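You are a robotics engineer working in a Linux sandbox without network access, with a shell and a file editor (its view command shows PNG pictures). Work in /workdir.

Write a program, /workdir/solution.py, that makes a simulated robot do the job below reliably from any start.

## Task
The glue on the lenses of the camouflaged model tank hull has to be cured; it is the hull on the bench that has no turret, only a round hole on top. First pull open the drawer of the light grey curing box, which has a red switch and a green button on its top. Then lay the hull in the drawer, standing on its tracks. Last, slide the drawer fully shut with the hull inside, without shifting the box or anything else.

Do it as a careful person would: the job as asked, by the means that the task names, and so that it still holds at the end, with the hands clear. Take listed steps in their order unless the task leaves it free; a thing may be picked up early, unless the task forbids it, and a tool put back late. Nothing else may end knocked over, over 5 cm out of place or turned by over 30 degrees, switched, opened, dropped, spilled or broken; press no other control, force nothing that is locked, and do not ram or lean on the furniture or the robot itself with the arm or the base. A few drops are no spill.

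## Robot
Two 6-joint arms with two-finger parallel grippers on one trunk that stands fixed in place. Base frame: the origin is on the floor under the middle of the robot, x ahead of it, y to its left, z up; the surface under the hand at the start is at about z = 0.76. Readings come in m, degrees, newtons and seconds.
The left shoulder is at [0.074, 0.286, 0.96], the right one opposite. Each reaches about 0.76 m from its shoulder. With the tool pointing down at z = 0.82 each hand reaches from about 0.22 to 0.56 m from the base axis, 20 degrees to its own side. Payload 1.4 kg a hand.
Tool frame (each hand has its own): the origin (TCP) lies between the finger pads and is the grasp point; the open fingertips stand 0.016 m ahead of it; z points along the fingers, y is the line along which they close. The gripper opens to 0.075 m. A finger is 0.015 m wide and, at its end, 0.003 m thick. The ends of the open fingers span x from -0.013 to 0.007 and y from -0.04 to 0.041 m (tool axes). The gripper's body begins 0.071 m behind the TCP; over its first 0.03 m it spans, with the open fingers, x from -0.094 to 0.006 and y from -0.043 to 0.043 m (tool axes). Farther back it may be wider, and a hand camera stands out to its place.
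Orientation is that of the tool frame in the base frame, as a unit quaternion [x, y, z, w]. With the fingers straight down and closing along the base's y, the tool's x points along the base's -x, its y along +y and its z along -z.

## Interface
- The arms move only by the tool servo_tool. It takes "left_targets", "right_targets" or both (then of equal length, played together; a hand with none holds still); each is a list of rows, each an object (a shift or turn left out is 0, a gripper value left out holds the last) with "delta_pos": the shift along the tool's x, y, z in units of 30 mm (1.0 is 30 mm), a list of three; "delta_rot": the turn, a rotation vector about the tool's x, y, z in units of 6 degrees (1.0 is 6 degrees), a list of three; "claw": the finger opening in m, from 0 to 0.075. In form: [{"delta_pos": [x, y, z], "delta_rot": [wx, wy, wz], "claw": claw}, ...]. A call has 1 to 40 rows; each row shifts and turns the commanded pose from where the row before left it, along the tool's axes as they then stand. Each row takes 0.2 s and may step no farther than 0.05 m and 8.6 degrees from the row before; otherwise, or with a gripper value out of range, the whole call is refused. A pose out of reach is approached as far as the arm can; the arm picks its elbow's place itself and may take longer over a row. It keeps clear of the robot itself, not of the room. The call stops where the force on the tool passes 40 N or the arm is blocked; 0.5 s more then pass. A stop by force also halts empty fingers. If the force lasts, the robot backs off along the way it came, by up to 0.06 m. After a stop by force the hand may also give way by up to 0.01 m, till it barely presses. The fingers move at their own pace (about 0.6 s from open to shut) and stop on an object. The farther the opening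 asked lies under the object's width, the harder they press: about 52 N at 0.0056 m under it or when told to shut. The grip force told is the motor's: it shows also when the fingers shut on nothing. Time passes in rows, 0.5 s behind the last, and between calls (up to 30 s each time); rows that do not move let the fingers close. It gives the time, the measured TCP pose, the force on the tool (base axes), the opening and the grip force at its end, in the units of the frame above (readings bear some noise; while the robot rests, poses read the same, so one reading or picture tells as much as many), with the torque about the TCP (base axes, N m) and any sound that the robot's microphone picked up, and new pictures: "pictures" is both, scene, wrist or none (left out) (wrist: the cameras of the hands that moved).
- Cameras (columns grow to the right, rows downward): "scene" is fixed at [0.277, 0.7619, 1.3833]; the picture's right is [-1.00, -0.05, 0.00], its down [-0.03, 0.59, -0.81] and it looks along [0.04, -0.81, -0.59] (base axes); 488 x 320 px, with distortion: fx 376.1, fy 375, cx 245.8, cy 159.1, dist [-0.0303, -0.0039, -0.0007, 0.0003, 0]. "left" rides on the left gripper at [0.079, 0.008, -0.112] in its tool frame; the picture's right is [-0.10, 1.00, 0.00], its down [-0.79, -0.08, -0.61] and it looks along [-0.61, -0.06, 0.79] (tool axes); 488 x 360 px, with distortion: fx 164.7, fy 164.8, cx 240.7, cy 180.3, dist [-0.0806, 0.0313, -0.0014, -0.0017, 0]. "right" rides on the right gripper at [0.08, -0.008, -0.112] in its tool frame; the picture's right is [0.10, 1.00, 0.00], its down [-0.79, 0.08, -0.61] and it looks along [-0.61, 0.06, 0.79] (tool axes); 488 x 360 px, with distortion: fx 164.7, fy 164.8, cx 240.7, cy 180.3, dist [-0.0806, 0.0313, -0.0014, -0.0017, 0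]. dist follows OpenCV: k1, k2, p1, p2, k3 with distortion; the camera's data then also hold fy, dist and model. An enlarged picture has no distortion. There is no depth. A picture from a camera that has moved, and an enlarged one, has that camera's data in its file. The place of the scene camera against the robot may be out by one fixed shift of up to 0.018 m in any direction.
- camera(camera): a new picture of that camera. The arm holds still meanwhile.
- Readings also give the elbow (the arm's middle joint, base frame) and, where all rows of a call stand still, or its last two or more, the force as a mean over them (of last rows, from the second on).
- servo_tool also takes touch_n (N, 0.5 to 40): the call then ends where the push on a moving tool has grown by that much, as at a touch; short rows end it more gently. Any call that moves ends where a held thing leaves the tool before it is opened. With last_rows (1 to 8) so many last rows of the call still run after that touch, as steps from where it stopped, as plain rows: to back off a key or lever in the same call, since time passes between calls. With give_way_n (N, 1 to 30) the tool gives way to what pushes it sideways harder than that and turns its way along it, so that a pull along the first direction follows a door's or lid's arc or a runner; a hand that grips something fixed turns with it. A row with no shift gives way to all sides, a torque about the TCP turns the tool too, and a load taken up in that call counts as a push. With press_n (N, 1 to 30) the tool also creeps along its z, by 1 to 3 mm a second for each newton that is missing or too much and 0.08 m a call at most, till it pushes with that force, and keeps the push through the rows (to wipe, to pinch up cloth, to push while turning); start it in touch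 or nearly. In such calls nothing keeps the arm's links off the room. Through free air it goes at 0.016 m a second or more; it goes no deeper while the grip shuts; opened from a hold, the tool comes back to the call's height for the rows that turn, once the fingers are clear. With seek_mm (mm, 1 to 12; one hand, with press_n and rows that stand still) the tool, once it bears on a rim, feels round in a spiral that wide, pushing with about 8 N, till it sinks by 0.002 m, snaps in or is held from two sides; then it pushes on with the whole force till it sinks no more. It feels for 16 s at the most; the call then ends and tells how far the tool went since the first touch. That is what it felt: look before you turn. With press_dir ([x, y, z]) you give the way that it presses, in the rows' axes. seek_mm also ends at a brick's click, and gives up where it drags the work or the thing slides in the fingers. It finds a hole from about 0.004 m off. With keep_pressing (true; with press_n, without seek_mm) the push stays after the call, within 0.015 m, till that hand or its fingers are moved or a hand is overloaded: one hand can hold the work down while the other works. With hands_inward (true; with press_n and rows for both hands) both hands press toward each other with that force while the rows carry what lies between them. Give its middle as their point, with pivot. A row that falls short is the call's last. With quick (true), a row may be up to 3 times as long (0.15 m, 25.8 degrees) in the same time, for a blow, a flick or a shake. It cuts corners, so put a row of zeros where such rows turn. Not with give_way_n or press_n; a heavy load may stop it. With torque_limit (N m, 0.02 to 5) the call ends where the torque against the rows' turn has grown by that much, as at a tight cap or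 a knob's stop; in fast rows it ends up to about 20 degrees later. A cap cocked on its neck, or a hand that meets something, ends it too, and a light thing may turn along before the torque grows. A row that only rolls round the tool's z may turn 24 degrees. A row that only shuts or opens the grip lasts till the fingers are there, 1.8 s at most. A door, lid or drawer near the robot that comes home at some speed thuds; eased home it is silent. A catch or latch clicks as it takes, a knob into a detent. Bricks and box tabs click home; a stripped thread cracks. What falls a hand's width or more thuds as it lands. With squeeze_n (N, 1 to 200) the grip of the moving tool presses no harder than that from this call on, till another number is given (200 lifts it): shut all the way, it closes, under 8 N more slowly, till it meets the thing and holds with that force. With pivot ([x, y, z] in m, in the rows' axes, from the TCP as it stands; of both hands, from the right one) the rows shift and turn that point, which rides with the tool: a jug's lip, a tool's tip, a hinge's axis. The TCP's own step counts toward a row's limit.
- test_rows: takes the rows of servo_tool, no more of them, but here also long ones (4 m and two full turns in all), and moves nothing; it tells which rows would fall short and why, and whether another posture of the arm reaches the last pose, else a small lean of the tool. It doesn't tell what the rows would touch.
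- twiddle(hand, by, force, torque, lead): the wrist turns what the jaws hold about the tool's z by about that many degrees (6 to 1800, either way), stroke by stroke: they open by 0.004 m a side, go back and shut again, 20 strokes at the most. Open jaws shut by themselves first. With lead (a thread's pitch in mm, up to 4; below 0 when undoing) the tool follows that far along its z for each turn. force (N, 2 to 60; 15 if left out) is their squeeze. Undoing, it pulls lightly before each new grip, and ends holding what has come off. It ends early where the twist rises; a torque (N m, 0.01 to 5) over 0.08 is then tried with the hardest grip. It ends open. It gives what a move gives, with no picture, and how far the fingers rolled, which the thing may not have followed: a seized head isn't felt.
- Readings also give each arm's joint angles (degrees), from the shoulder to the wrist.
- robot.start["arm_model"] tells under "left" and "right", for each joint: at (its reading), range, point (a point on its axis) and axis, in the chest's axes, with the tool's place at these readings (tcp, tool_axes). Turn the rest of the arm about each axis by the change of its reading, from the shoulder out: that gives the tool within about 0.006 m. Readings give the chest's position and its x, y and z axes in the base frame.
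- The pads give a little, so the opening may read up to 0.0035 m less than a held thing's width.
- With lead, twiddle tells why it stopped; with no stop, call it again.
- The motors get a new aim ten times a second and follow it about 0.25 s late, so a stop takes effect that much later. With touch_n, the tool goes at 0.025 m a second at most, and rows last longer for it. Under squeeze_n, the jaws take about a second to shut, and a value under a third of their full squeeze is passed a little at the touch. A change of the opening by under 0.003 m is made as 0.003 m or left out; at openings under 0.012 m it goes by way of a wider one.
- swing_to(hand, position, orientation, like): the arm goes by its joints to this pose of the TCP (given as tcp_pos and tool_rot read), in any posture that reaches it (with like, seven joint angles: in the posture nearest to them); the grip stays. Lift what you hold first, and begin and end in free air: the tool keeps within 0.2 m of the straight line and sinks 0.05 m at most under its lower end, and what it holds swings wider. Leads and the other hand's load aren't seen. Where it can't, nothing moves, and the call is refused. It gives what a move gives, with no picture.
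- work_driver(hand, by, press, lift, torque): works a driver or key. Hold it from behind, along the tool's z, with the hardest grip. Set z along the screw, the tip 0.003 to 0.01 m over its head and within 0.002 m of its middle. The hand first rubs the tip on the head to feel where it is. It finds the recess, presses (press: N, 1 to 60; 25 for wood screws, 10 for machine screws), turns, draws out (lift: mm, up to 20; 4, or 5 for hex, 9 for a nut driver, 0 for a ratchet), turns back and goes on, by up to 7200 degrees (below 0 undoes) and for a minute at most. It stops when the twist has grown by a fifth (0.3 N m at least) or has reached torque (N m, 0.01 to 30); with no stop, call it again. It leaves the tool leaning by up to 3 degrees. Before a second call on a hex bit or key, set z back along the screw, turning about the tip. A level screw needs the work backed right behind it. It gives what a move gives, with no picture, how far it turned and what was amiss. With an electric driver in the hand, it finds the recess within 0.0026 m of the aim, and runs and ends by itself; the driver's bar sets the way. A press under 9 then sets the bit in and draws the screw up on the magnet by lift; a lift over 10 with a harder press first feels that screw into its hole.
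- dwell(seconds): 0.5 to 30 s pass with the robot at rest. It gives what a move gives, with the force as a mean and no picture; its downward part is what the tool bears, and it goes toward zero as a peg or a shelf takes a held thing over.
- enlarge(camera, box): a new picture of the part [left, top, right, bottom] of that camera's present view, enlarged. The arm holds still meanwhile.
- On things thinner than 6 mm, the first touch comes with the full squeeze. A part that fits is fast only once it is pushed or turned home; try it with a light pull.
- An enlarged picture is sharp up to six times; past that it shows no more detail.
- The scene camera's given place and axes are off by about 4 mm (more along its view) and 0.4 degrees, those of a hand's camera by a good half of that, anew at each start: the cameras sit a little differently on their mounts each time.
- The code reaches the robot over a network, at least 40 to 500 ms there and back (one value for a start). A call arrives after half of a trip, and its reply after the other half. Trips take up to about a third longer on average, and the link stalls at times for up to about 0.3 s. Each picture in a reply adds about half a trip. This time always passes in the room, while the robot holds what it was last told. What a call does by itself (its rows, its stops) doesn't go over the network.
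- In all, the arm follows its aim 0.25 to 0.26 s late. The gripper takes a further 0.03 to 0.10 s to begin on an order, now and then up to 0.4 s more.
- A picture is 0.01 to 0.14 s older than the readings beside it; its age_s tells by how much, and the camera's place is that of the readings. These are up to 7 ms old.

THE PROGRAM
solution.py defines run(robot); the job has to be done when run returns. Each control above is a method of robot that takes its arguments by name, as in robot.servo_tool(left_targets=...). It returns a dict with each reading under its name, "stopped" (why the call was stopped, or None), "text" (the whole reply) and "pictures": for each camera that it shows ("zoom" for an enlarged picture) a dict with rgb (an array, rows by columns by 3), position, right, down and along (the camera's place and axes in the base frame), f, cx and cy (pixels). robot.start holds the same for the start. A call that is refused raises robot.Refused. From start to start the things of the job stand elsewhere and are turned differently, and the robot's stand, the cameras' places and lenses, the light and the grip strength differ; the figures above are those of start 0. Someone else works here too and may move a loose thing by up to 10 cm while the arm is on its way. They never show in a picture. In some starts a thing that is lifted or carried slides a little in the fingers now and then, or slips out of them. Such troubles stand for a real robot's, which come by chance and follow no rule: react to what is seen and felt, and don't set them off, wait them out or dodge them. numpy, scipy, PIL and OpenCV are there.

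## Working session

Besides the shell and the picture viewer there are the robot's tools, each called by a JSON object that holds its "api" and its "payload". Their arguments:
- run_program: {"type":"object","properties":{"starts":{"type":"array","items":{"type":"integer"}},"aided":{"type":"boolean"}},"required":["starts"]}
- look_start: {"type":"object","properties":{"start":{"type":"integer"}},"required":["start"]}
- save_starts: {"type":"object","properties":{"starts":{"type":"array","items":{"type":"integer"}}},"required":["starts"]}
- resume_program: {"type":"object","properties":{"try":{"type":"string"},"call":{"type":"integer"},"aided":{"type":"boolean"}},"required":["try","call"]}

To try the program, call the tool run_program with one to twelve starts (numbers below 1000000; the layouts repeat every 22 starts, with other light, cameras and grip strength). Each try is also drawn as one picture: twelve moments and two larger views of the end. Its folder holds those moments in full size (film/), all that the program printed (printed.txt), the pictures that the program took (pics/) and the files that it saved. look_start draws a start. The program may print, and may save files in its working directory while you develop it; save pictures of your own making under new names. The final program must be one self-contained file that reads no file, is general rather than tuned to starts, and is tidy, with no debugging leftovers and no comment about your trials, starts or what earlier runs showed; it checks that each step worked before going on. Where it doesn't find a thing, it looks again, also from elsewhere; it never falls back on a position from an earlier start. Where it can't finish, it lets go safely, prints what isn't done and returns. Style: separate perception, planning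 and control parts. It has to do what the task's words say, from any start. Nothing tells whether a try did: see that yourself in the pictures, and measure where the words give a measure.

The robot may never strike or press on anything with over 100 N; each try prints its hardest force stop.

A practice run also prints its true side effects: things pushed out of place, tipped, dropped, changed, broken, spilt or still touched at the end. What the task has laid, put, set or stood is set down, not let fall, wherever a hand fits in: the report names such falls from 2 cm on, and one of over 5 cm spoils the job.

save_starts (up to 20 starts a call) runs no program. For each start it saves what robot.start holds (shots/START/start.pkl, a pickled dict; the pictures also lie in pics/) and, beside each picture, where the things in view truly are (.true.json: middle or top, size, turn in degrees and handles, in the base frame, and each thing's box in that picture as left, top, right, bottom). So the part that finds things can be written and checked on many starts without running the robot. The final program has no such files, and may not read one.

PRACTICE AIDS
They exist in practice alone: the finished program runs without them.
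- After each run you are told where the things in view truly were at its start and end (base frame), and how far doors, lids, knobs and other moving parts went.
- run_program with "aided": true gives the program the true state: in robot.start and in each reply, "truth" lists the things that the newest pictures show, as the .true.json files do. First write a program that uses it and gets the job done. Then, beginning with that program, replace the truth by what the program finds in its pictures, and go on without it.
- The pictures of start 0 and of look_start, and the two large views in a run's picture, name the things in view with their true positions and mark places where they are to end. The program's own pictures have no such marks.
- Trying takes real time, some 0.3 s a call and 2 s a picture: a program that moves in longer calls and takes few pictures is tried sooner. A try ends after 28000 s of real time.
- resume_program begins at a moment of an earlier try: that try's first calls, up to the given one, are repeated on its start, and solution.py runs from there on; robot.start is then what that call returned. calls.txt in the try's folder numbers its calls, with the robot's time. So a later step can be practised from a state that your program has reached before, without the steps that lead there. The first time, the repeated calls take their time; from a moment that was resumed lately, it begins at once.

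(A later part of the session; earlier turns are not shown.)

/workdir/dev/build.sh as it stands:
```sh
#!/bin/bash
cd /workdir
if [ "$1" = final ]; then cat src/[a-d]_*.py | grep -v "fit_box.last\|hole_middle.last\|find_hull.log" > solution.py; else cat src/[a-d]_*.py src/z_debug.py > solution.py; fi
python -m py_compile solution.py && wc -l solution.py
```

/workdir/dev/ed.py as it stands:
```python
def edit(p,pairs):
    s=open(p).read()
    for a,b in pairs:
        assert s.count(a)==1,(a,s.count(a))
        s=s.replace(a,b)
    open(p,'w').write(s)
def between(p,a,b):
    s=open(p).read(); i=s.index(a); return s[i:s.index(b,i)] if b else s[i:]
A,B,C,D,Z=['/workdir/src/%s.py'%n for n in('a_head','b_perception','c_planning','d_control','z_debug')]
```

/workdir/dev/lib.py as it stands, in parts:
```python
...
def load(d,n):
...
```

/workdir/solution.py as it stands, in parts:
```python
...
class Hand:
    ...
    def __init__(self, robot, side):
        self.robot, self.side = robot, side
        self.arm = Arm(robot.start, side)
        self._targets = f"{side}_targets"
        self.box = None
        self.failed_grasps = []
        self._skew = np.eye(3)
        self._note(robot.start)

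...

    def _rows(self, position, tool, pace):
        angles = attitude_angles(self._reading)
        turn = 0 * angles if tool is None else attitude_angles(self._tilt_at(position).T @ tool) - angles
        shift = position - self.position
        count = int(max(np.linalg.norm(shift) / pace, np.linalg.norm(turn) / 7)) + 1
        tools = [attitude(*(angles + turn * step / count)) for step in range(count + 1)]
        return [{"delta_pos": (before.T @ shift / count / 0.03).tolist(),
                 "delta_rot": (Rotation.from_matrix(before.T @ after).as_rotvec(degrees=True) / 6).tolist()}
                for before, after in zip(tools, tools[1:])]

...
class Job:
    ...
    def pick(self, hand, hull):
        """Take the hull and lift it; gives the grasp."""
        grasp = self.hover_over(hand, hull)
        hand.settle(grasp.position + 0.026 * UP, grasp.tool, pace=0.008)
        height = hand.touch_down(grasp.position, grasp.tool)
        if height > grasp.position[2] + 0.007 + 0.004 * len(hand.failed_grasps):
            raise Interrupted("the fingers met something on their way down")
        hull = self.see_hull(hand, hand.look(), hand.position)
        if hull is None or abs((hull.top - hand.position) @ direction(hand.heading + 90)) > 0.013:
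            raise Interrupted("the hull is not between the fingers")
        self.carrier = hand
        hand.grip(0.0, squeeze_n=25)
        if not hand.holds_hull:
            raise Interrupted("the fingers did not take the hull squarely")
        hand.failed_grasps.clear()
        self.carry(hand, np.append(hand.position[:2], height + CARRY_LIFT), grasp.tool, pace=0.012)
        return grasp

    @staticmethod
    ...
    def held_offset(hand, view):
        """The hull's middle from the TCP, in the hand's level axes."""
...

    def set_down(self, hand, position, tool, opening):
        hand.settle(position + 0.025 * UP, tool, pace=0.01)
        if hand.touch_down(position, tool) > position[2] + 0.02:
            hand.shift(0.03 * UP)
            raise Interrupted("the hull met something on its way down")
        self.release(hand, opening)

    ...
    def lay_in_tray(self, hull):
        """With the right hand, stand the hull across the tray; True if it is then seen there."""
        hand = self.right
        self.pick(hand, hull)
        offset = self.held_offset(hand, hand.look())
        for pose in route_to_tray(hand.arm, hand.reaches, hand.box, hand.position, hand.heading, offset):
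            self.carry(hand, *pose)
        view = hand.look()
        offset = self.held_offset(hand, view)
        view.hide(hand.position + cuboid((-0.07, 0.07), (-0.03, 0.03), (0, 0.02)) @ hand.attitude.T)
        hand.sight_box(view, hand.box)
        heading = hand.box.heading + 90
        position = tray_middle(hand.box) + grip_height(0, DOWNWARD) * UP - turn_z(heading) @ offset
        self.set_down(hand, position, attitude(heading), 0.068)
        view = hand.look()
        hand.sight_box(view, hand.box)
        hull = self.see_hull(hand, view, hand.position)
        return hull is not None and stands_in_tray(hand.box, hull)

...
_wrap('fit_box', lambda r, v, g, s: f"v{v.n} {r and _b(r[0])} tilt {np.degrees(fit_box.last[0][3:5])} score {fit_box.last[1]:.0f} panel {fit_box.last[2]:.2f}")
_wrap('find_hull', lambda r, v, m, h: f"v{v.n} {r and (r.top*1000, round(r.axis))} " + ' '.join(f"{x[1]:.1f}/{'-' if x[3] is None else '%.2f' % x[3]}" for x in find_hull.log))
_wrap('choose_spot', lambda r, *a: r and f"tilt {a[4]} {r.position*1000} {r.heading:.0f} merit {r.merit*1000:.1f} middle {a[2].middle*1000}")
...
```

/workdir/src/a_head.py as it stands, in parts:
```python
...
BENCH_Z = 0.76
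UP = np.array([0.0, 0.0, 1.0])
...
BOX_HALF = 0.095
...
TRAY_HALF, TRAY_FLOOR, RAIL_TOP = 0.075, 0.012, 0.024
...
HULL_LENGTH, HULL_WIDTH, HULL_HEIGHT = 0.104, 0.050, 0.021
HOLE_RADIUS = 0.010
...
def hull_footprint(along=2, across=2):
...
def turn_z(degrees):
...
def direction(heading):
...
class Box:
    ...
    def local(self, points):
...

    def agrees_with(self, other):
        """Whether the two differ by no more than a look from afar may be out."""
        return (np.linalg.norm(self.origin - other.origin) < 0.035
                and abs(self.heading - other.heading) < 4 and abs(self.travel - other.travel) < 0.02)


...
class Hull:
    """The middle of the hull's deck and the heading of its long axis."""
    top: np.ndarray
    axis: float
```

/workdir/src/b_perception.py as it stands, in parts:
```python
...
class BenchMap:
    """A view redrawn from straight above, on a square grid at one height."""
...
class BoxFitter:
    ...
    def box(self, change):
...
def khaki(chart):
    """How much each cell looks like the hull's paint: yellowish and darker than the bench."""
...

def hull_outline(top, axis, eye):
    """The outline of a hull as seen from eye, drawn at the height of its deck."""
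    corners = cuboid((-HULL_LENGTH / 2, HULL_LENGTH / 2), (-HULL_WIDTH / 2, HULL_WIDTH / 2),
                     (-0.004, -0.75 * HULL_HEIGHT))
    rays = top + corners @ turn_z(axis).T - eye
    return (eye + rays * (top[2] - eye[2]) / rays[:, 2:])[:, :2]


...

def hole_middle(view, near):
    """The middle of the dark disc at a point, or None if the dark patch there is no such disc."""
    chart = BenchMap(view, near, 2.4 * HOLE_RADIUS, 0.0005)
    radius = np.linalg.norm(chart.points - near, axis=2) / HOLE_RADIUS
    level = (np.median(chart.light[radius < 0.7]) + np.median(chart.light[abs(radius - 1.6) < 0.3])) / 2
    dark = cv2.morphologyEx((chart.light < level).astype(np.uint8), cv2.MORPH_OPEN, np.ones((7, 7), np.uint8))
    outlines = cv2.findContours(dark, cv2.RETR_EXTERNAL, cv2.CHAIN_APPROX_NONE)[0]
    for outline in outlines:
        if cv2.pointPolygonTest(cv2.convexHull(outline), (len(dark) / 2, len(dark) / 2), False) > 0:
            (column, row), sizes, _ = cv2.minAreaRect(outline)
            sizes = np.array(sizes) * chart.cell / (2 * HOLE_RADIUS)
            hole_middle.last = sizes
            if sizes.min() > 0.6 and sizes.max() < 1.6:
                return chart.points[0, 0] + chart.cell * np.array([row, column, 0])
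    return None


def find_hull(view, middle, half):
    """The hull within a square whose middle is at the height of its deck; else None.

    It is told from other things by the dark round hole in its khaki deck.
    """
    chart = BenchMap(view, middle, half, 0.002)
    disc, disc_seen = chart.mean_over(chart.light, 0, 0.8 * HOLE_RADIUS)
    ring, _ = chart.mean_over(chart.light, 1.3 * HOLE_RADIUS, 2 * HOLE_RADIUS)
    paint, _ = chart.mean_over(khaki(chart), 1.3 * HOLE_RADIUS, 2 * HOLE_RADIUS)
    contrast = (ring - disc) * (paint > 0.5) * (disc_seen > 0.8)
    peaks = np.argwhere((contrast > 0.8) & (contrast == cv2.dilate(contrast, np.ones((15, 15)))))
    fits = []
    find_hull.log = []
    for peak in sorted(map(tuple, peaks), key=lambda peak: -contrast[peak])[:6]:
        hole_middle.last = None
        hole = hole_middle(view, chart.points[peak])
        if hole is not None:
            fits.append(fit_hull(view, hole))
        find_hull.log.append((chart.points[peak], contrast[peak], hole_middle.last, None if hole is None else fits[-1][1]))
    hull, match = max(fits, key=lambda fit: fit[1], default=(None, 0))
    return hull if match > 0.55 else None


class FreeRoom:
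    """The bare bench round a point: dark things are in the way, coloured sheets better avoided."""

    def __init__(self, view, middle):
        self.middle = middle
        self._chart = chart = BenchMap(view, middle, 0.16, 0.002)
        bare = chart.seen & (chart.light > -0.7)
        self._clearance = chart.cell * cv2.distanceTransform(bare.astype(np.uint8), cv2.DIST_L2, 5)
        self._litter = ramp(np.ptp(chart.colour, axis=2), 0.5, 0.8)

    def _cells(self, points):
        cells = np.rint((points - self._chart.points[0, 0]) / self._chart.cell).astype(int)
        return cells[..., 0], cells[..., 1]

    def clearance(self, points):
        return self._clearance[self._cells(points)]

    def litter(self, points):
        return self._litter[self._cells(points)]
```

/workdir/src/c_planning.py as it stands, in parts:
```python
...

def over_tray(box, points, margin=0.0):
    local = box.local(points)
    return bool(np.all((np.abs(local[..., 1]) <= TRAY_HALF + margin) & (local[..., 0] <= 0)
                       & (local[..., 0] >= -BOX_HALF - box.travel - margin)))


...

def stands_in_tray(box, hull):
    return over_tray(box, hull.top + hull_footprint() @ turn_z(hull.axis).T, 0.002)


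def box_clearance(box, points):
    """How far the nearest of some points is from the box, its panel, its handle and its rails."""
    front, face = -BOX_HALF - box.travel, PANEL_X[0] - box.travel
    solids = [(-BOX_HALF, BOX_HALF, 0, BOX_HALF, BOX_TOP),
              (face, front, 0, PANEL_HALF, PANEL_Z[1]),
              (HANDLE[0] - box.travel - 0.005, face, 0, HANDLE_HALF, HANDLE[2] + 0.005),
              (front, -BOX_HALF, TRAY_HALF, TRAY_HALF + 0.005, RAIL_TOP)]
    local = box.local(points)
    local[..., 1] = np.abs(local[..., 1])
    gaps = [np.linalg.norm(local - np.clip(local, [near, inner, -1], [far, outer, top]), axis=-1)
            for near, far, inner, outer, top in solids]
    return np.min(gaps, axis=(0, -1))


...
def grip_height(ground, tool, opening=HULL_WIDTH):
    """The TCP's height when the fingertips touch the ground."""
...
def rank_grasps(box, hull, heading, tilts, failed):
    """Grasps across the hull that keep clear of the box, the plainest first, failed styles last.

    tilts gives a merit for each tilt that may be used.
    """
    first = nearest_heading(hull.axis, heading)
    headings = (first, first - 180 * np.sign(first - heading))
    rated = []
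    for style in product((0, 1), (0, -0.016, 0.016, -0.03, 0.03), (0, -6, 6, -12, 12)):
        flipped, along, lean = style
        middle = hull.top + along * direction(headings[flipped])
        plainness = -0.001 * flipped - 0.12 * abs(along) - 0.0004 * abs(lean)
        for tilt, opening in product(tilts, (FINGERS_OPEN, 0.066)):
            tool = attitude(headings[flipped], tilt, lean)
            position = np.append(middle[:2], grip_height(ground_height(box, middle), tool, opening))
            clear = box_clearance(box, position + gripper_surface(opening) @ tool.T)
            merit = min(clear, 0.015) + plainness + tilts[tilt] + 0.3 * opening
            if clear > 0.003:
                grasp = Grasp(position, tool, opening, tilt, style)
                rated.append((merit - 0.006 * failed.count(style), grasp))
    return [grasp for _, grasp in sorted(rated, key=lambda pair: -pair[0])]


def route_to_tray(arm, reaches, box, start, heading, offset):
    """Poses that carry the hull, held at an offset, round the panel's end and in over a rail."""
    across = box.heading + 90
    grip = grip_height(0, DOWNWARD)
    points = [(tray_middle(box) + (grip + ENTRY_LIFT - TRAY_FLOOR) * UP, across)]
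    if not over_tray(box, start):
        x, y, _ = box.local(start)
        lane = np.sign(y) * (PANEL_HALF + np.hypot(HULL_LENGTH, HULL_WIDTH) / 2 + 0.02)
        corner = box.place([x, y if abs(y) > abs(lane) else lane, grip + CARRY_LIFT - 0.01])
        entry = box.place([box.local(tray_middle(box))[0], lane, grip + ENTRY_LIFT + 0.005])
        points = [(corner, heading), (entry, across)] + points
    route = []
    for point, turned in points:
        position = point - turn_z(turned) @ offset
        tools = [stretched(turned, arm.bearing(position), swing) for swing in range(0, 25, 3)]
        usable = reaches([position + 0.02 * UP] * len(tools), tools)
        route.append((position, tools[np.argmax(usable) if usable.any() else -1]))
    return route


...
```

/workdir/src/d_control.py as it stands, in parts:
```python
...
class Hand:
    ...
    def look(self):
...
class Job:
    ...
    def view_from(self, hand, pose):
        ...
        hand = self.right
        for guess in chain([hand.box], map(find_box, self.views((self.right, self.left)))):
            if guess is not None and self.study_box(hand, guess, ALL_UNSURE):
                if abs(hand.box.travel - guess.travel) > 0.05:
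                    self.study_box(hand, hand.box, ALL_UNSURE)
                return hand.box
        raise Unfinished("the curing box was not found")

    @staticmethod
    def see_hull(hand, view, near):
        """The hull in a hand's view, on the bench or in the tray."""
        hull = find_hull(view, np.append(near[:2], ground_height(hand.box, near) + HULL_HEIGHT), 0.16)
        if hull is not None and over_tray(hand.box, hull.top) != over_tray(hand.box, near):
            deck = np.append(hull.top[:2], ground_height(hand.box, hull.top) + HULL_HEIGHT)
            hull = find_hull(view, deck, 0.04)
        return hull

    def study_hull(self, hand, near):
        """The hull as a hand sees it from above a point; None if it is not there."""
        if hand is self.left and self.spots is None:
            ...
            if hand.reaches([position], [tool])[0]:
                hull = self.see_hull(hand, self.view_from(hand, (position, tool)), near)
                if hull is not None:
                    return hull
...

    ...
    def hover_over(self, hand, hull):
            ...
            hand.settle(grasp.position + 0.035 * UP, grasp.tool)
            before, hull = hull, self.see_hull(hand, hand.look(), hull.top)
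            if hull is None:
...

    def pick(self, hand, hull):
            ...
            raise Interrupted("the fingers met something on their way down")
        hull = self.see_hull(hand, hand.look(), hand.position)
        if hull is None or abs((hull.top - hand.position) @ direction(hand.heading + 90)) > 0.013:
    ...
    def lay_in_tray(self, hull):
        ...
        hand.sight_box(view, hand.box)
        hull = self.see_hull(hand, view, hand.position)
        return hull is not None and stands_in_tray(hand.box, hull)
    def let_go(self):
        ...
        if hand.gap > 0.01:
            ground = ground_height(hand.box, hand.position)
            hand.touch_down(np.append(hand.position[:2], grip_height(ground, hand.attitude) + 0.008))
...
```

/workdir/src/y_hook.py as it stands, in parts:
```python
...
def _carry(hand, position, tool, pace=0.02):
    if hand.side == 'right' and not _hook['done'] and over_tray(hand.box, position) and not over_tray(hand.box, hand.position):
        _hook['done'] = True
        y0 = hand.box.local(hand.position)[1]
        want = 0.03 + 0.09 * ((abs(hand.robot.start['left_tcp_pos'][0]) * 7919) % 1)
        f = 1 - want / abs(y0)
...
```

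View /workdir/dev/v.png

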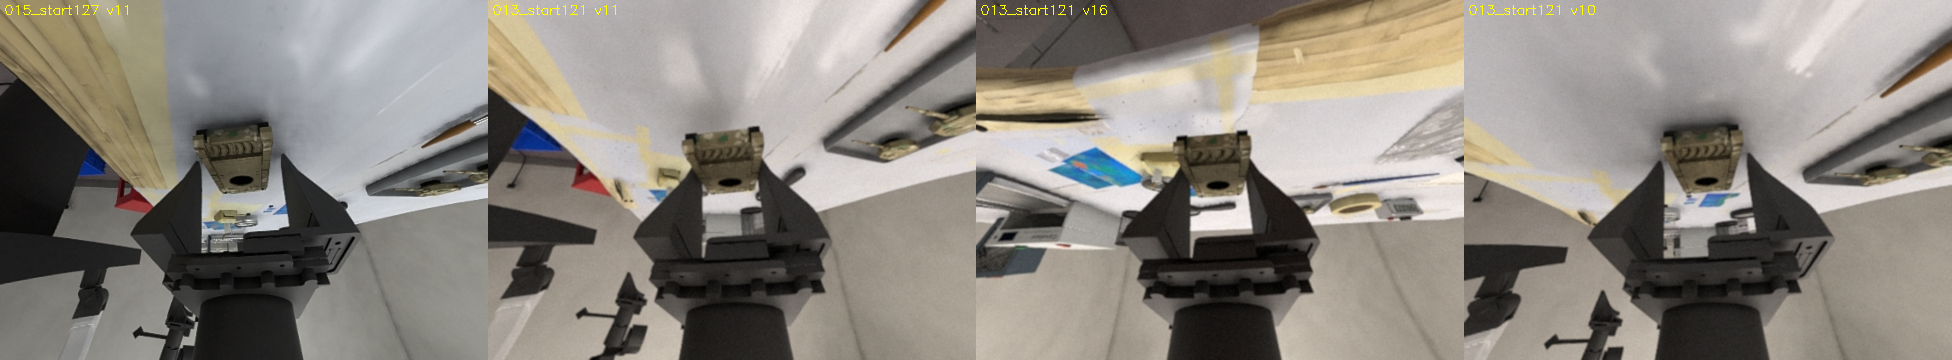

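```bash
cd /workdir/dev && python - <<'E'
from ed import *
edit(A,[('''    """The middle of the hull's deck and the heading of its long axis."""
    top: np.ndarray
    axis: float
''','''    """The middle of the hull's deck, and the heading and the slope of its long axis."""
    top: np.ndarray
    axis: float
    slope: float = 0.0
''')])
edit(B,[(between(B,"def hull_outline","def hole_middle"),'''def hull_outline(hull, eye, z):
    """The corners of a hull as seen from eye, drawn at height z."""
    corners = hull_footprint()[:, None] - np.outer([0.004, 0.75 * HULL_HEIGHT], UP)
    turn = Rotation.from_euler("ZY", [hull.axis, hull.slope], degrees=True)
    rays = hull.top + turn.apply(corners.reshape(-1, 3)) - eye
    return eye + rays * (z - eye[2]) / rays[:, 2:]


def fit_hull(view, hole, slopes):
    """The hull that best covers the khaki patch round a hole, and how well it matches (0 to 1)."""
    chart = BenchMap(view, hole, 0.09, 0.001)
    paint = khaki(chart)
    paint[np.linalg.norm(chart.points - hole, axis=2) < HOLE_RADIUS + 0.002] = 1

    def cover(hull):
        cells = (hull_outline(hull, view.eye, hole[2]) - chart.points[0, 0]) / chart.cell
        corners = cv2.convexHull((16 * cells[:, 1::-1]).astype(np.int32))
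        return cv2.fillConvexPoly(np.zeros(paint.shape, np.uint8), corners, 1, shift=4)

    def gain(hull):
        return np.sum((paint - 0.5)[(cover(hull) > 0) & chart.seen])

    def best_at(slope):
        raised = 0.4 * HULL_LENGTH * abs(np.sin(np.radians(slope)))
        top = hole + (view.eye - hole) * raised / (view.eye - hole)[2]
        hull = max((Hull(top, axis, slope) for axis in range(0, 180, 6)), key=gain)
        for _ in range(2):
            tops = top + np.outer(np.arange(-8, 9) * 0.001, direction(hull.axis))
            hull = max((replace(hull, top=shifted) for shifted in tops), key=gain)
            hull = max((replace(hull, axis=hull.axis + turn) for turn in range(-5, 6)), key=gain)
        return hull

    best = max(map(best_at, slopes), key=lambda hull: gain(hull) * (0.93 if hull.slope else 1))
    mask = cover(best)
    inside = (mask > 0) & chart.seen
    around = (cv2.dilate(mask, np.ones((25, 25), np.uint8)) > 0) & (mask == 0) & chart.seen
    if inside.sum() < 0.5 * mask.sum() or not around.any():
        return best, 0.0
    return best, paint[inside].mean() - 0.7 * paint[around].mean()


'''),
("sizes.min() > 0.6","sizes.min() > 0.5"),
("def find_hull(view, middle, half):","def find_hull(view, middle, half, slopes=(0,)):"),
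("fits.append(fit_hull(view, hole))","fits.append(fit_hull(view, hole, slopes))"),
("class FreeRoom:",'''def see_hull(view, box, near):
    """The hull near a point: on the bench, in the tray, or propped on one of the tray's rails."""
    hull = None
    for half in (0.16, 0.08):
        deck = np.append(near[:2], box.ground_height(near) + HULL_HEIGHT)
        by_rail = box.over_tray(near, HULL_LENGTH / 2) and not box.over_tray(near, -0.03)
        hull = find_hull(view, deck, half, (0, -12, 12, -24, 24) if by_rail else (0,)) or hull
        if hull is None:
            break
        near = hull.top
    return hull


class FreeRoom:''')])
edit(C,[(between(C,"def over_tray","def box_clearance"),'''def stands_in_tray(box, hull):
    corners = hull.top + hull_footprint() @ turn_z(hull.axis).T
    return hull.slope == 0 and box.over_tray(corners, 0.002)


'''),
("grip_height(ground_height(box, middle), tool, opening)","grip_height(box.ground_height(middle), tool, opening)"),
("if not over_tray(box, start):","if not box.over_tray(start):")])
edit(A,[('''    def agrees_with(self, other):''','''    def over_tray(self, points, margin=0.0):
        x, y, _ = self.local(points).T
        return bool(np.all((np.abs(y) <= TRAY_HALF + margin) & (x <= 0)
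                           & (x >= -BOX_HALF - self.travel - margin)))

    def ground_height(self, point):
        return self.origin[2] + TRAY_FLOOR if self.over_tray(point) else BENCH_Z

    def agrees_with(self, other):''')])
edit(D,[(between(D,"    @staticmethod\n    def see_hull","    def study_hull"),""),
("self.see_hull(hand, self.view_from(hand, (position, tool)), near)","see_hull(self.view_from(hand, (position, tool)), hand.box, near)"),
("self.see_hull(hand, hand.look(), hull.top)","see_hull(hand.look(), hand.box, hull.top)"),
("self.see_hull(hand, hand.look(), hand.position)","see_hull(hand.look(), hand.box, hand.position)"),
("self.see_hull(hand, view, hand.position)","see_hull(view, hand.box, hand.position)"),
("ground_height(hand.box, hand.position)","hand.box.ground_height(hand.position)")])
E
grep -n "by_rail" -A1 ../src/b_perception.py; grep -n "held_offset" ../src/d_control.py
```

```text
368:        by_rail = box.over_tray(near, HULL_LENGTH / 2) and not box.over_tray(near, -0.03)
369:        hull = find_hull(view, deck, half, (0, -12, 12, -24, 24) if by_rail else (0,)) or hull
370-        if hull is None:
408:    def held_offset(hand, view):
432:        position = spot.position - turn_z(spot.heading) @ self.held_offset(hand, hand.look())
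443:        offset = self.held_offset(hand, hand.look())
447:        offset = self.held_offset(hand, view)
```

```bash
cd /workdir/dev && python - <<'E'
from ed import *
edit(D,[(between(D,"    @staticmethod\n    def held_offset","    def set_down"),""),
("        self.failed_grasps = []\n","        self.load = np.zeros(3)     # the held hull's middle from the TCP, in the hand's level axes\n        self.failed_grasps = []\n"),
("    def _rows(self, position, tool, pace):",'''    def note_load(self, hull):
        if hull is not None:
            self.load[0] = (hull.top - self.position) @ direction(self.heading)

    def _rows(self, position, tool, pace):'''),
("        self.carrier = hand\n","        hand.note_load(hull)\n        self.carrier = hand\n"),
("grasp.tool, pace=0.012)\n","grasp.tool, pace=0.012)\n        hand.note_load(find_hull(hand.look(), hand.position, 0.05))\n"),
("self.held_offset(hand, hand.look())\n        if hand.position[1]","hand.load\n        if hand.position[1]"),
("        offset = self.held_offset(hand, hand.look())\n",""),
("hand.position, hand.heading, offset):","hand.position, hand.heading, hand.load):"),
("        offset = self.held_offset(hand, view)\n","        hand.note_load(find_hull(view, hand.position, 0.05))\n"),
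("- turn_z(heading) @ offset\n","- turn_z(heading) @ hand.load\n")])
edit(Z,[("lambda r, v, m, h: f\"v{v.n} {r and (r.top*1000, round(r.axis))} \"","lambda r, v, m, h, s=0: f\"v{v.n} {r and (r.top*1000, round(r.axis), r.slope)} \"")])
E
cd .. && sed -i 's/over_tray(hand.box, position) and not over_tray(hand.box, hand.position)/hand.box.over_tray(position) and not hand.box.over_tray(hand.position)/; s/want = 0.03 + 0.09/want = 0.06 + 0.045/' src/y_hook.py && dev/build.sh && cat src/y_hook.py >> solution.py && python -m pyflakes solution.py
```

```text
1304 solution.py
python3.13: No module named pyflakes
```

{"api": "run_program", "payload": {"starts": [130,131,126,122]}}

```text
start 130: the program ran to its end; ended at 273 s after 182 calls; force stops 0; side effects: none; picture: runs/017_start130/film.png
truly, at the start (base frame, m): curing box drawer middle [0.549, -0.18, 0.782], slid to 0.0 (shut 0.0, open 0.15); model tank hull middle [0.463, 0.381, 0.771], turned -128.0 degrees; outlet box switch middle [0.3, -0.545, 0.801], turned to -8.0 degrees (shut 8.0, open -8.0); curing box plug middle [0.385, -0.545, 0.812], turned 180.0 degrees; clear backing film middle [0.338, 0.054, 0.76], its own corners [[0.321, 0.076, 0.76], [0.334, 0.027, 0.76], [0.355, 0.033, 0.76], [0.343, 0.081, 0.76]], 100% lying open; black tweezers middle [0.277, 0.128, 0.764], turned 82.0 degrees; black tweezers leaf middle [0.272, 0.12, 0.764], turned to -0.0 degrees (shut 0.0, open 2.0); model road wheel middle [0.28, 0.034, 0.762], turned 22.0 degrees; model road wheel middle [0.266, 0.032, 0.762], turned 50.0 degrees; holographic foil sheet middle [0.395, 0.109, 0.76], its own corners [[0.332, 0.135, 0.76], [0.349, 0.058, 0.765], [0.458, 0.082, 0.76], [0.441, 0.16, 0.76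]], 100% lying open; used foil sheet middle [0.41, 0.038, 0.76], its own corners [[0.359, 0.057, 0.76], [0.373, -0.001, 0.76], [0.46, 0.019, 0.76], [0.447, 0.078, 0.76]], 100% lying open; fume fan plug middle [0.49, -0.545, 0.812], turned 180.0 degrees; taped glue stand middle [0.377, 0.211, 0.779], turned -97.0 degrees; small parts tin middle [0.43, 0.184, 0.769], turned -90.0 degrees; curing box cord middle [0.417, -0.374, 0.775]; foil snippet middle [0.465, 0.238, 0.76], its own corners [[0.455, 0.242, 0.76], [0.457, 0.23, 0.76], [0.475, 0.234, 0.76], [0.473, 0.246, 0.76]], 100% lying open
truly, at the end (base frame, m): curing box drawer middle [0.549, -0.18, 0.782], slid to 0.0 (shut 0.0, open 0.15); model tank hull middle [0.569, -0.193, 0.783], turned 179.0 degrees; curing box cord middle [0.417, -0.374, 0.775]; curing box plug middle [0.385, -0.545, 0.812], turned 180.0 degrees; taped glue stand middle [0.377, 0.211, 0.779], turned -97.0 degrees; outlet box switch middle [0.3, -0.545, 0.801], turned to -8.0 degrees (shut 8.0, open -8.0); fume fan cord middle [0.515, -0.407, 0.779]; small parts tin middle [0.43, 0.184, 0.769], turned -90.0 degrees; fume fan plug middle [0.49, -0.545, 0.812], turned 180.0 degrees; model road wheel middle [0.446, 0.192, 0.766], turned 87.0 degrees; foil offcut middle [0.508, 0.251, 0.76], its own corners [[0.48, 0.291, 0.76], [0.489, 0.207, 0.76], [0.533, 0.211, 0.76], [0.535, 0.297, 0.76]], 100% lying open; fume fan switch middle [0.65, -0.43, 0.936], turned to 8.0 degrees (shut 8.0, open -8.0); black tweezers middle [0.277, 0.128, 0.764], turned 82.0 degrees; black tweezers leaf middle [0.272, 0.12, 0.764], turned to -0.0 degrees (shut 0.0, open 2.0); curing box power switch middle [0.545, -0.115, 0.866], turned to 8.0 degrees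 (shut 8.0, open -8.0); holographic foil sheet middle [0.395, 0.109, 0.76], its own corners [[0.332, 0.135, 0.76], [0.349, 0.058, 0.765], [0.458, 0.082, 0.76], [0.441, 0.16, 0.76]], 100% lying open
truly, parts that move: curing box drawer slides from 0 (shut) to 150 (open) mm: 0 at the start, 0 to 139.8 on the way, 0 at the end; outlet box switch turns from 8 (shut) to -8 (open) degrees: -8 at the start, -8 to -8 on the way, -8 at the end; black tweezers leaf turns from 0 (shut) to 2 (open) degrees: -0 at the start, -0 to -0 on the way, -0 at the end; curing box power switch turns from 8 (shut) to -8 (open) degrees: 8 at the start, 8 to 8 on the way, 8 at the end; curing box start button slides from 0 (shut) to 4 (open) mm: -0 at the start, -0 to -0 on the way, -0 at the end; fume fan switch turns from 8 (shut) to -8 (open) degrees: 8 at the start, 8 to 8 on the way, 8 at the end
Moving the hull: the left hand stopped: stopped in row 6 (left hand): the held thing left the tool; the commanded pose is now the measured one.
Moving the hull: the hull is not where it was seen.
Moving the hull: the hull slipped (hook).
Done: the hull stands in the shut drawer.

start 131: the program ran to its end; ended at 239 s after 153 calls; force stops 0; side effects: none; picture: runs/017_start131/film.png
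truly, at the start (base frame, m): curing box drawer middle [0.599, -0.23, 0.782], slid to 0.0 (shut 0.0, open 0.15); model tank hull middle [0.465, 0.363, 0.771], turned -113.0 degrees; black tweezers leaf middle [0.322, 0.07, 0.764], turned to -0.0 degrees (shut 0.0, open 2.0); black tweezers middle [0.327, 0.078, 0.764], turned 82.0 degrees; glue needle middle [0.429, 0.159, 0.795], turned -90.0 degrees; curing box start button middle [0.595, -0.29, 0.867], slid to -0.0 (shut 0.0, open 0.004); model road wheel middle [0.33, -0.016, 0.762], turned 22.0 degrees; model road wheel middle [0.316, -0.018, 0.762], turned 50.0 degrees; taped glue stand middle [0.427, 0.161, 0.779], turned -97.0 degrees; clear backing film middle [0.388, 0.004, 0.76], its own corners [[0.371, 0.026, 0.76], [0.384, -0.023, 0.76], [0.405, -0.017, 0.76], [0.392, 0.031, 0.76]], 100% lying open; curing box cord middle [0.467, -0.424, 0.775]; holographic foil sheet middle [0.445, 0.059, 0.76], its own corners [[0.382, 0.085, 0.76], [0.399, 0.008, 0.765], [0.508, 0.032, 0.76], [0.491, 0.11, 0.76]], 100% lying open; small parts tin middle [0.48, 0.134, 0.769], turned -90.0 degrees; curing box power switch middle [0.595, -0.165, 0.866], turned to 8.0 degrees (shut 8.0, open -8.0); used foil sheet middle [0.46, -0.012, 0.76], its own corners [[0.409, 0.007, 0.76], [0.423, -0.051, 0.76], [0.51, -0.031, 0.76], [0.497, 0.028, 0.76]], 100% lying open; curing box middle [0.65, -0.23, 0.812], turned -90.0 degrees
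truly, at the end (base frame, m): curing box drawer middle [0.599, -0.23, 0.782], slid to 0.0 (shut 0.0, open 0.15); model tank hull middle [0.623, -0.239, 0.783], turned 180.0 degrees; curing box cord middle [0.467, -0.424, 0.775]; glue needle middle [0.429, 0.159, 0.795], turned -90.0 degrees; curing box start button middle [0.595, -0.29, 0.867], slid to -0.0 (shut 0.0, open 0.004); taped glue stand middle [0.427, 0.161, 0.779], turned -97.0 degrees; outlet box switch middle [0.35, -0.595, 0.801], turned to -8.0 degrees (shut 8.0, open -8.0); curing box plug middle [0.435, -0.595, 0.812], turned 180.0 degrees; rolled tape scrap middle [0.462, 0.166, 0.762], turned 7.0 degrees; nearly empty bag of model parts middle [0.425, 0.554, 0.765]; model road wheel middle [0.476, 0.172, 0.762], turned -69.0 degrees; fume fan cord middle [0.565, -0.457, 0.779]; foil snippet middle [0.516, 0.208, 0.76], its own corners [[0.508, 0.217, 0.76], [0.506, 0.201, 0.76], [0.524, 0.199, 0.76], [0.526, 0.215, 0.76]], 100% lying open; foil snippet middle [0.515, 0.188, 0.76], its own corners [[0.505, 0.192, 0.76], [0.507, 0.18, 0.76], [0.525, 0.184, 0.76], [0.523, 0.196, 0.76]], 100% lying open; curing box power switch middle [0.595, -0.165, 0.866], turned to 8.0 degrees (shut 8.0, open -8.0); small parts tin middle [0.48, 0.134, 0.769], turned -90.0 degrees
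truly, parts that move: curing box drawer slides from 0 (shut) to 150 (open) mm: 0 at the start, 0 to 140.8 on the way, 0 at the end; black tweezers leaf turns from 0 (shut) to 2 (open) degrees: -0 at the start, -0 to -0 on the way, -0 at the end; curing box start button slides from 0 (shut) to 4 (open) mm: -0 at the start, -0 to -0 on the way, -0 at the end; curing box power switch turns from 8 (shut) to -8 (open) degrees: 8 at the start, 8 to 8 on the way, 8 at the end; outlet box switch turns from 8 (shut) to -8 (open) degrees: -8 at the start, -8 to -8 on the way, -8 at the end; fume fan switch turns from 8 (shut) to -8 (open) degrees: 8 at the start, 8 to 8 on the way, 8 at the end; fan rotor turns from 0 (shut) to 360 (open) degrees: 0 at the start, 0 to 0 on the way, 0 at the end
Moving the hull: the hull slipped (hook).
Done: the hull stands in the shut drawer.

start 126: the program ran to its end; ended at 296 s after 191 calls; force stops 1, the hardest at 44 N; side effects: none; picture: runs/017_start126/film.png
truly, at the start (base frame, m): curing box drawer middle [0.549, -0.23, 0.782], slid to 0.0 (shut 0.0, open 0.15); model tank hull middle [0.331, 0.358, 0.771], turned 93.0 degrees; black tweezers middle [0.277, 0.078, 0.764], turned 82.0 degrees; black tweezers leaf middle [0.272, 0.07, 0.764], turned to -0.0 degrees (shut 0.0, open 2.0); model road wheel middle [0.28, -0.016, 0.762], turned 22.0 degrees; model road wheel middle [0.266, -0.018, 0.762], turned 50.0 degrees; holographic foil sheet middle [0.395, 0.059, 0.76], its own corners [[0.332, 0.085, 0.76], [0.349, 0.008, 0.765], [0.458, 0.032, 0.76], [0.441, 0.11, 0.76]], 100% lying open; used foil sheet middle [0.41, -0.012, 0.76], its own corners [[0.359, 0.007, 0.76], [0.373, -0.051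, 0.76], [0.46, -0.031, 0.76], [0.447, 0.028, 0.76]], 100% lying open; taped glue stand middle [0.377, 0.161, 0.779], turned -97.0 degrees; curing box start button middle [0.545, -0.29, 0.867], slid to -0.0 (shut 0.0, open 0.004); small parts tin middle [0.43, 0.134, 0.769], turned -90.0 degrees; curing box power switch middle [0.545, -0.165, 0.866], turned to 8.0 degrees (shut 8.0, open -8.0); curing box cord middle [0.417, -0.424, 0.775]; foil snippet middle [0.465, 0.188, 0.76], its own corners [[0.455, 0.192, 0.76], [0.457, 0.18, 0.76], [0.475, 0.184, 0.76], [0.473, 0.196, 0.76]], 100% lying open; foil snippet middle [0.466, 0.208, 0.76], its own corners [[0.458, 0.217, 0.76], [0.456, 0.201, 0.76], [0.474, 0.199, 0.76], [0.476, 0.215, 0.76]], 100% lying open; curing box middle [0.6, -0.23, 0.812], turned -90.0 degrees
truly, at the end (base frame, m): curing box drawer middle [0.549, -0.23, 0.782], slid to 0.0 (shut 0.0, open 0.15); model tank hull middle [0.568, -0.228, 0.783], turned 0.0 degrees; curing box cord middle [0.417, -0.424, 0.775]; curing box start button middle [0.545, -0.29, 0.867], slid to -0.0 (shut 0.0, open 0.004); glue needle middle [0.379, 0.159, 0.795], turned -90.0 degrees; taped glue stand middle [0.377, 0.161, 0.779], turned -97.0 degrees; fume fan cord middle [0.515, -0.457, 0.779]; foil snippet middle [0.466, 0.208, 0.76], its own corners [[0.458, 0.217, 0.76], [0.456, 0.201, 0.76], [0.474, 0.199, 0.76], [0.476, 0.215, 0.76]], 100% lying open; model road wheel middle [0.426, 0.172, 0.762], turned -69.0 degrees; curing box plug middle [0.385, -0.595, 0.812], turned 180.0 degrees; curing box power switch middle [0.545, -0.165, 0.866], turned to 8.0 degrees (shut 8.0, open -8.0); foil snippet middle [0.465, 0.188, 0.76], its own corners [[0.455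, 0.192, 0.76], [0.457, 0.18, 0.76], [0.475, 0.184, 0.76], [0.473, 0.196, 0.76]], 100% lying open; outlet box switch middle [0.3, -0.595, 0.801], turned to -8.0 degrees (shut 8.0, open -8.0); nearly empty bag of model parts middle [0.375, 0.554, 0.765]; foil offcut middle [0.508, 0.201, 0.76], its own corners [[0.48, 0.241, 0.76], [0.489, 0.157, 0.76], [0.533, 0.161, 0.76], [0.535, 0.247, 0.76]], 100% lying open; small parts tin middle [0.43, 0.134, 0.769], turned -90.0 degrees
truly, parts that move: curing box drawer slides from 0 (shut) to 150 (open) mm: 0 at the start, 0 to 139.8 on the way, 0 at the end; black tweezers leaf turns from 0 (shut) to 2 (open) degrees: -0 at the start, -0 to -0 on the way, -0 at the end; curing box start button slides from 0 (shut) to 4 (open) mm: -0 at the start, -0 to -0 on the way, -0 at the end; curing box power switch turns from 8 (shut) to -8 (open) degrees: 8 at the start, 8 to 8 on the way, 8 at the end; fume fan switch turns from 8 (shut) to -8 (open) degrees: 8 at the start, 8 to 8 on the way, 8 at the end; fan rotor turns from 0 (shut) to 360 (open) degrees: 0 at the start, 0 to 0 on the way, 0 at the end; outlet box switch turns from 8 (shut) to -8 (open) degrees: -8 at the start, -8 to -8 on the way, -8 at the end
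Moving the hull: the left hand stopped: stopped in row 1 (left hand): the force on the tool passed its limit at 44 N (the readings are from after the stop); the commanded pose is now the measured one.
Moving the hull: the hull slipped (hook).
Moving the hull: the right hand stopped: stopped in row 2 (right hand): the held thing left the tool; the commanded pose is now the measured one.
Done: the hull stands in the shut drawer.

start 122: the program ran to its end; ended at 289 s after 192 calls; force stops 0; side effects: none; picture: runs/017_start122/film.png
truly, at the start (base frame, m): curing box drawer middle [0.649, -0.23, 0.782], slid to 0.0 (shut 0.0, open 0.15); model tank hull middle [0.454, 0.344, 0.771], turned 179.0 degrees; outlet box switch middle [0.4, -0.595, 0.801], turned to -8.0 degrees (shut 8.0, open -8.0); curing box plug middle [0.485, -0.595, 0.812], turned 180.0 degrees; black tweezers leaf middle [0.372, 0.07, 0.764], turned to -0.0 degrees (shut 0.0, open 2.0); black tweezers middle [0.377, 0.078, 0.764], turned 82.0 degrees; curing box cord middle [0.517, -0.424, 0.775]; fume fan plug middle [0.59, -0.595, 0.812], turned 180.0 degrees; taped glue stand middle [0.477, 0.161, 0.779], turned -97.0 degrees; holographic foil sheet middle [0.495, 0.059, 0.76], its own corners [[0.432, 0.085, 0.76], [0.449, 0.008, 0.765], [0.558, 0.032, 0.76], [0.541, 0.11, 0.76]], 100% lying open; used foil sheet middle [0.51, -0.012, 0.76], its own corners [[0.459, 0.007, 0.76], [0.473, -0.051, 0.76], [0.56, -0.031, 0.76], [0.547, 0.028, 0.76]], 100% lying open; small parts tin middle [0.53, 0.134, 0.769], turned -90.0 degrees; fume fan cord middle [0.615, -0.457, 0.779]; foil offcut middle [0.608, 0.201, 0.76], its own corners [[0.58, 0.241, 0.76],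 [0.589, 0.157, 0.76], [0.633, 0.161, 0.76], [0.635, 0.247, 0.76]], 100% lying open
truly, at the end (base frame, m): curing box drawer middle [0.522, -0.23, 0.782], slid to 0.1271 (shut 0.0, open 0.15); model tank hull middle [0.546, -0.164, 0.79], turned 9.0 degrees; drawer top [0.554, -0.23, 0.769], turned -90.0 degrees; curing box cord middle [0.517, -0.424, 0.775]; taped glue stand middle [0.477, 0.161, 0.779], turned -97.0 degrees; outlet box switch middle [0.4, -0.595, 0.801], turned to -8.0 degrees (shut 8.0, open -8.0); curing box plug middle [0.485, -0.595, 0.812], turned 180.0 degrees; nearly empty bag of model parts middle [0.475, 0.554, 0.765]; curing box start button middle [0.645, -0.29, 0.867], slid to -0.0 (shut 0.0, open 0.004); foil snippet middle [0.566, 0.208, 0.76], its own corners [[0.558, 0.217, 0.76], [0.556, 0.201, 0.76], [0.574, 0.199, 0.76], [0.576, 0.215, 0.76]], 100% lying open; black tweezers leaf middle [0.372, 0.07, 0.764], turned to -0.0 degrees (shut 0.0, open 2.0); black tweezers middle [0.377, 0.078, 0.764], turned 82.0 degrees; small parts tin middle [0.53, 0.134, 0.769], turned -90.0 degrees; fume fan cord middle [0.615, -0.457, 0.779]; foil offcut middle [0.608, 0.201, 0.76], its own corners [[0.58, 0.241, 0.76], [0.589, 0.157, 0.76], [0.633, 0.161, 0.76], [0.635, 0.247, 0.76]], 100% lying open; curing box power switch middle [0.645, -0.165, 0.866], turned to 8.0 degrees (shut 8.0, open -8.0)
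truly, parts that move: curing box drawer slides from 0 (shut) to 150 (open) mm: 0 at the start, 0 to 139.7 on the way, 127.1 at the end; outlet box switch turns from 8 (shut) to -8 (open) degrees: -8 at the start, -8 to -8 on the way, -8 at the end; black tweezers leaf turns from 0 (shut) to 2 (open) degrees: -0 at the start, -0 to -0 on the way, -0 at the end; curing box start button slides from 0 (shut) to 4 (open) mm: -0 at the start, -0 to -0 on the way, -0 at the end; curing box power switch turns from 8 (shut) to -8 (open) degrees: 8 at the start, 8 to 8 on the way, 8 at the end; fume fan switch turns from 8 (shut) to -8 (open) degrees: 8 at the start, 8 to 8 on the way, 8 at the end; fan rotor turns from 0 (shut) to 360 (open) degrees: 0 at the start, 0 to 0 on the way, 0 at the end; top bench pedestal drawer slides from 0 (shut) to 455 (open) mm: 0 at the start, 0 to 0 on the way, 0 at the end
Moving the hull: the left hand stopped: stopped in row 11 (left hand): the held thing left the tool; the commanded pose is now the measured one.
Moving the hull: the hull slipped (hook).
Moving the hull: the fingers met something on their way down.
Not done: lay the hull in it, shut the drawer (the hull was not found upright and within reach).
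```

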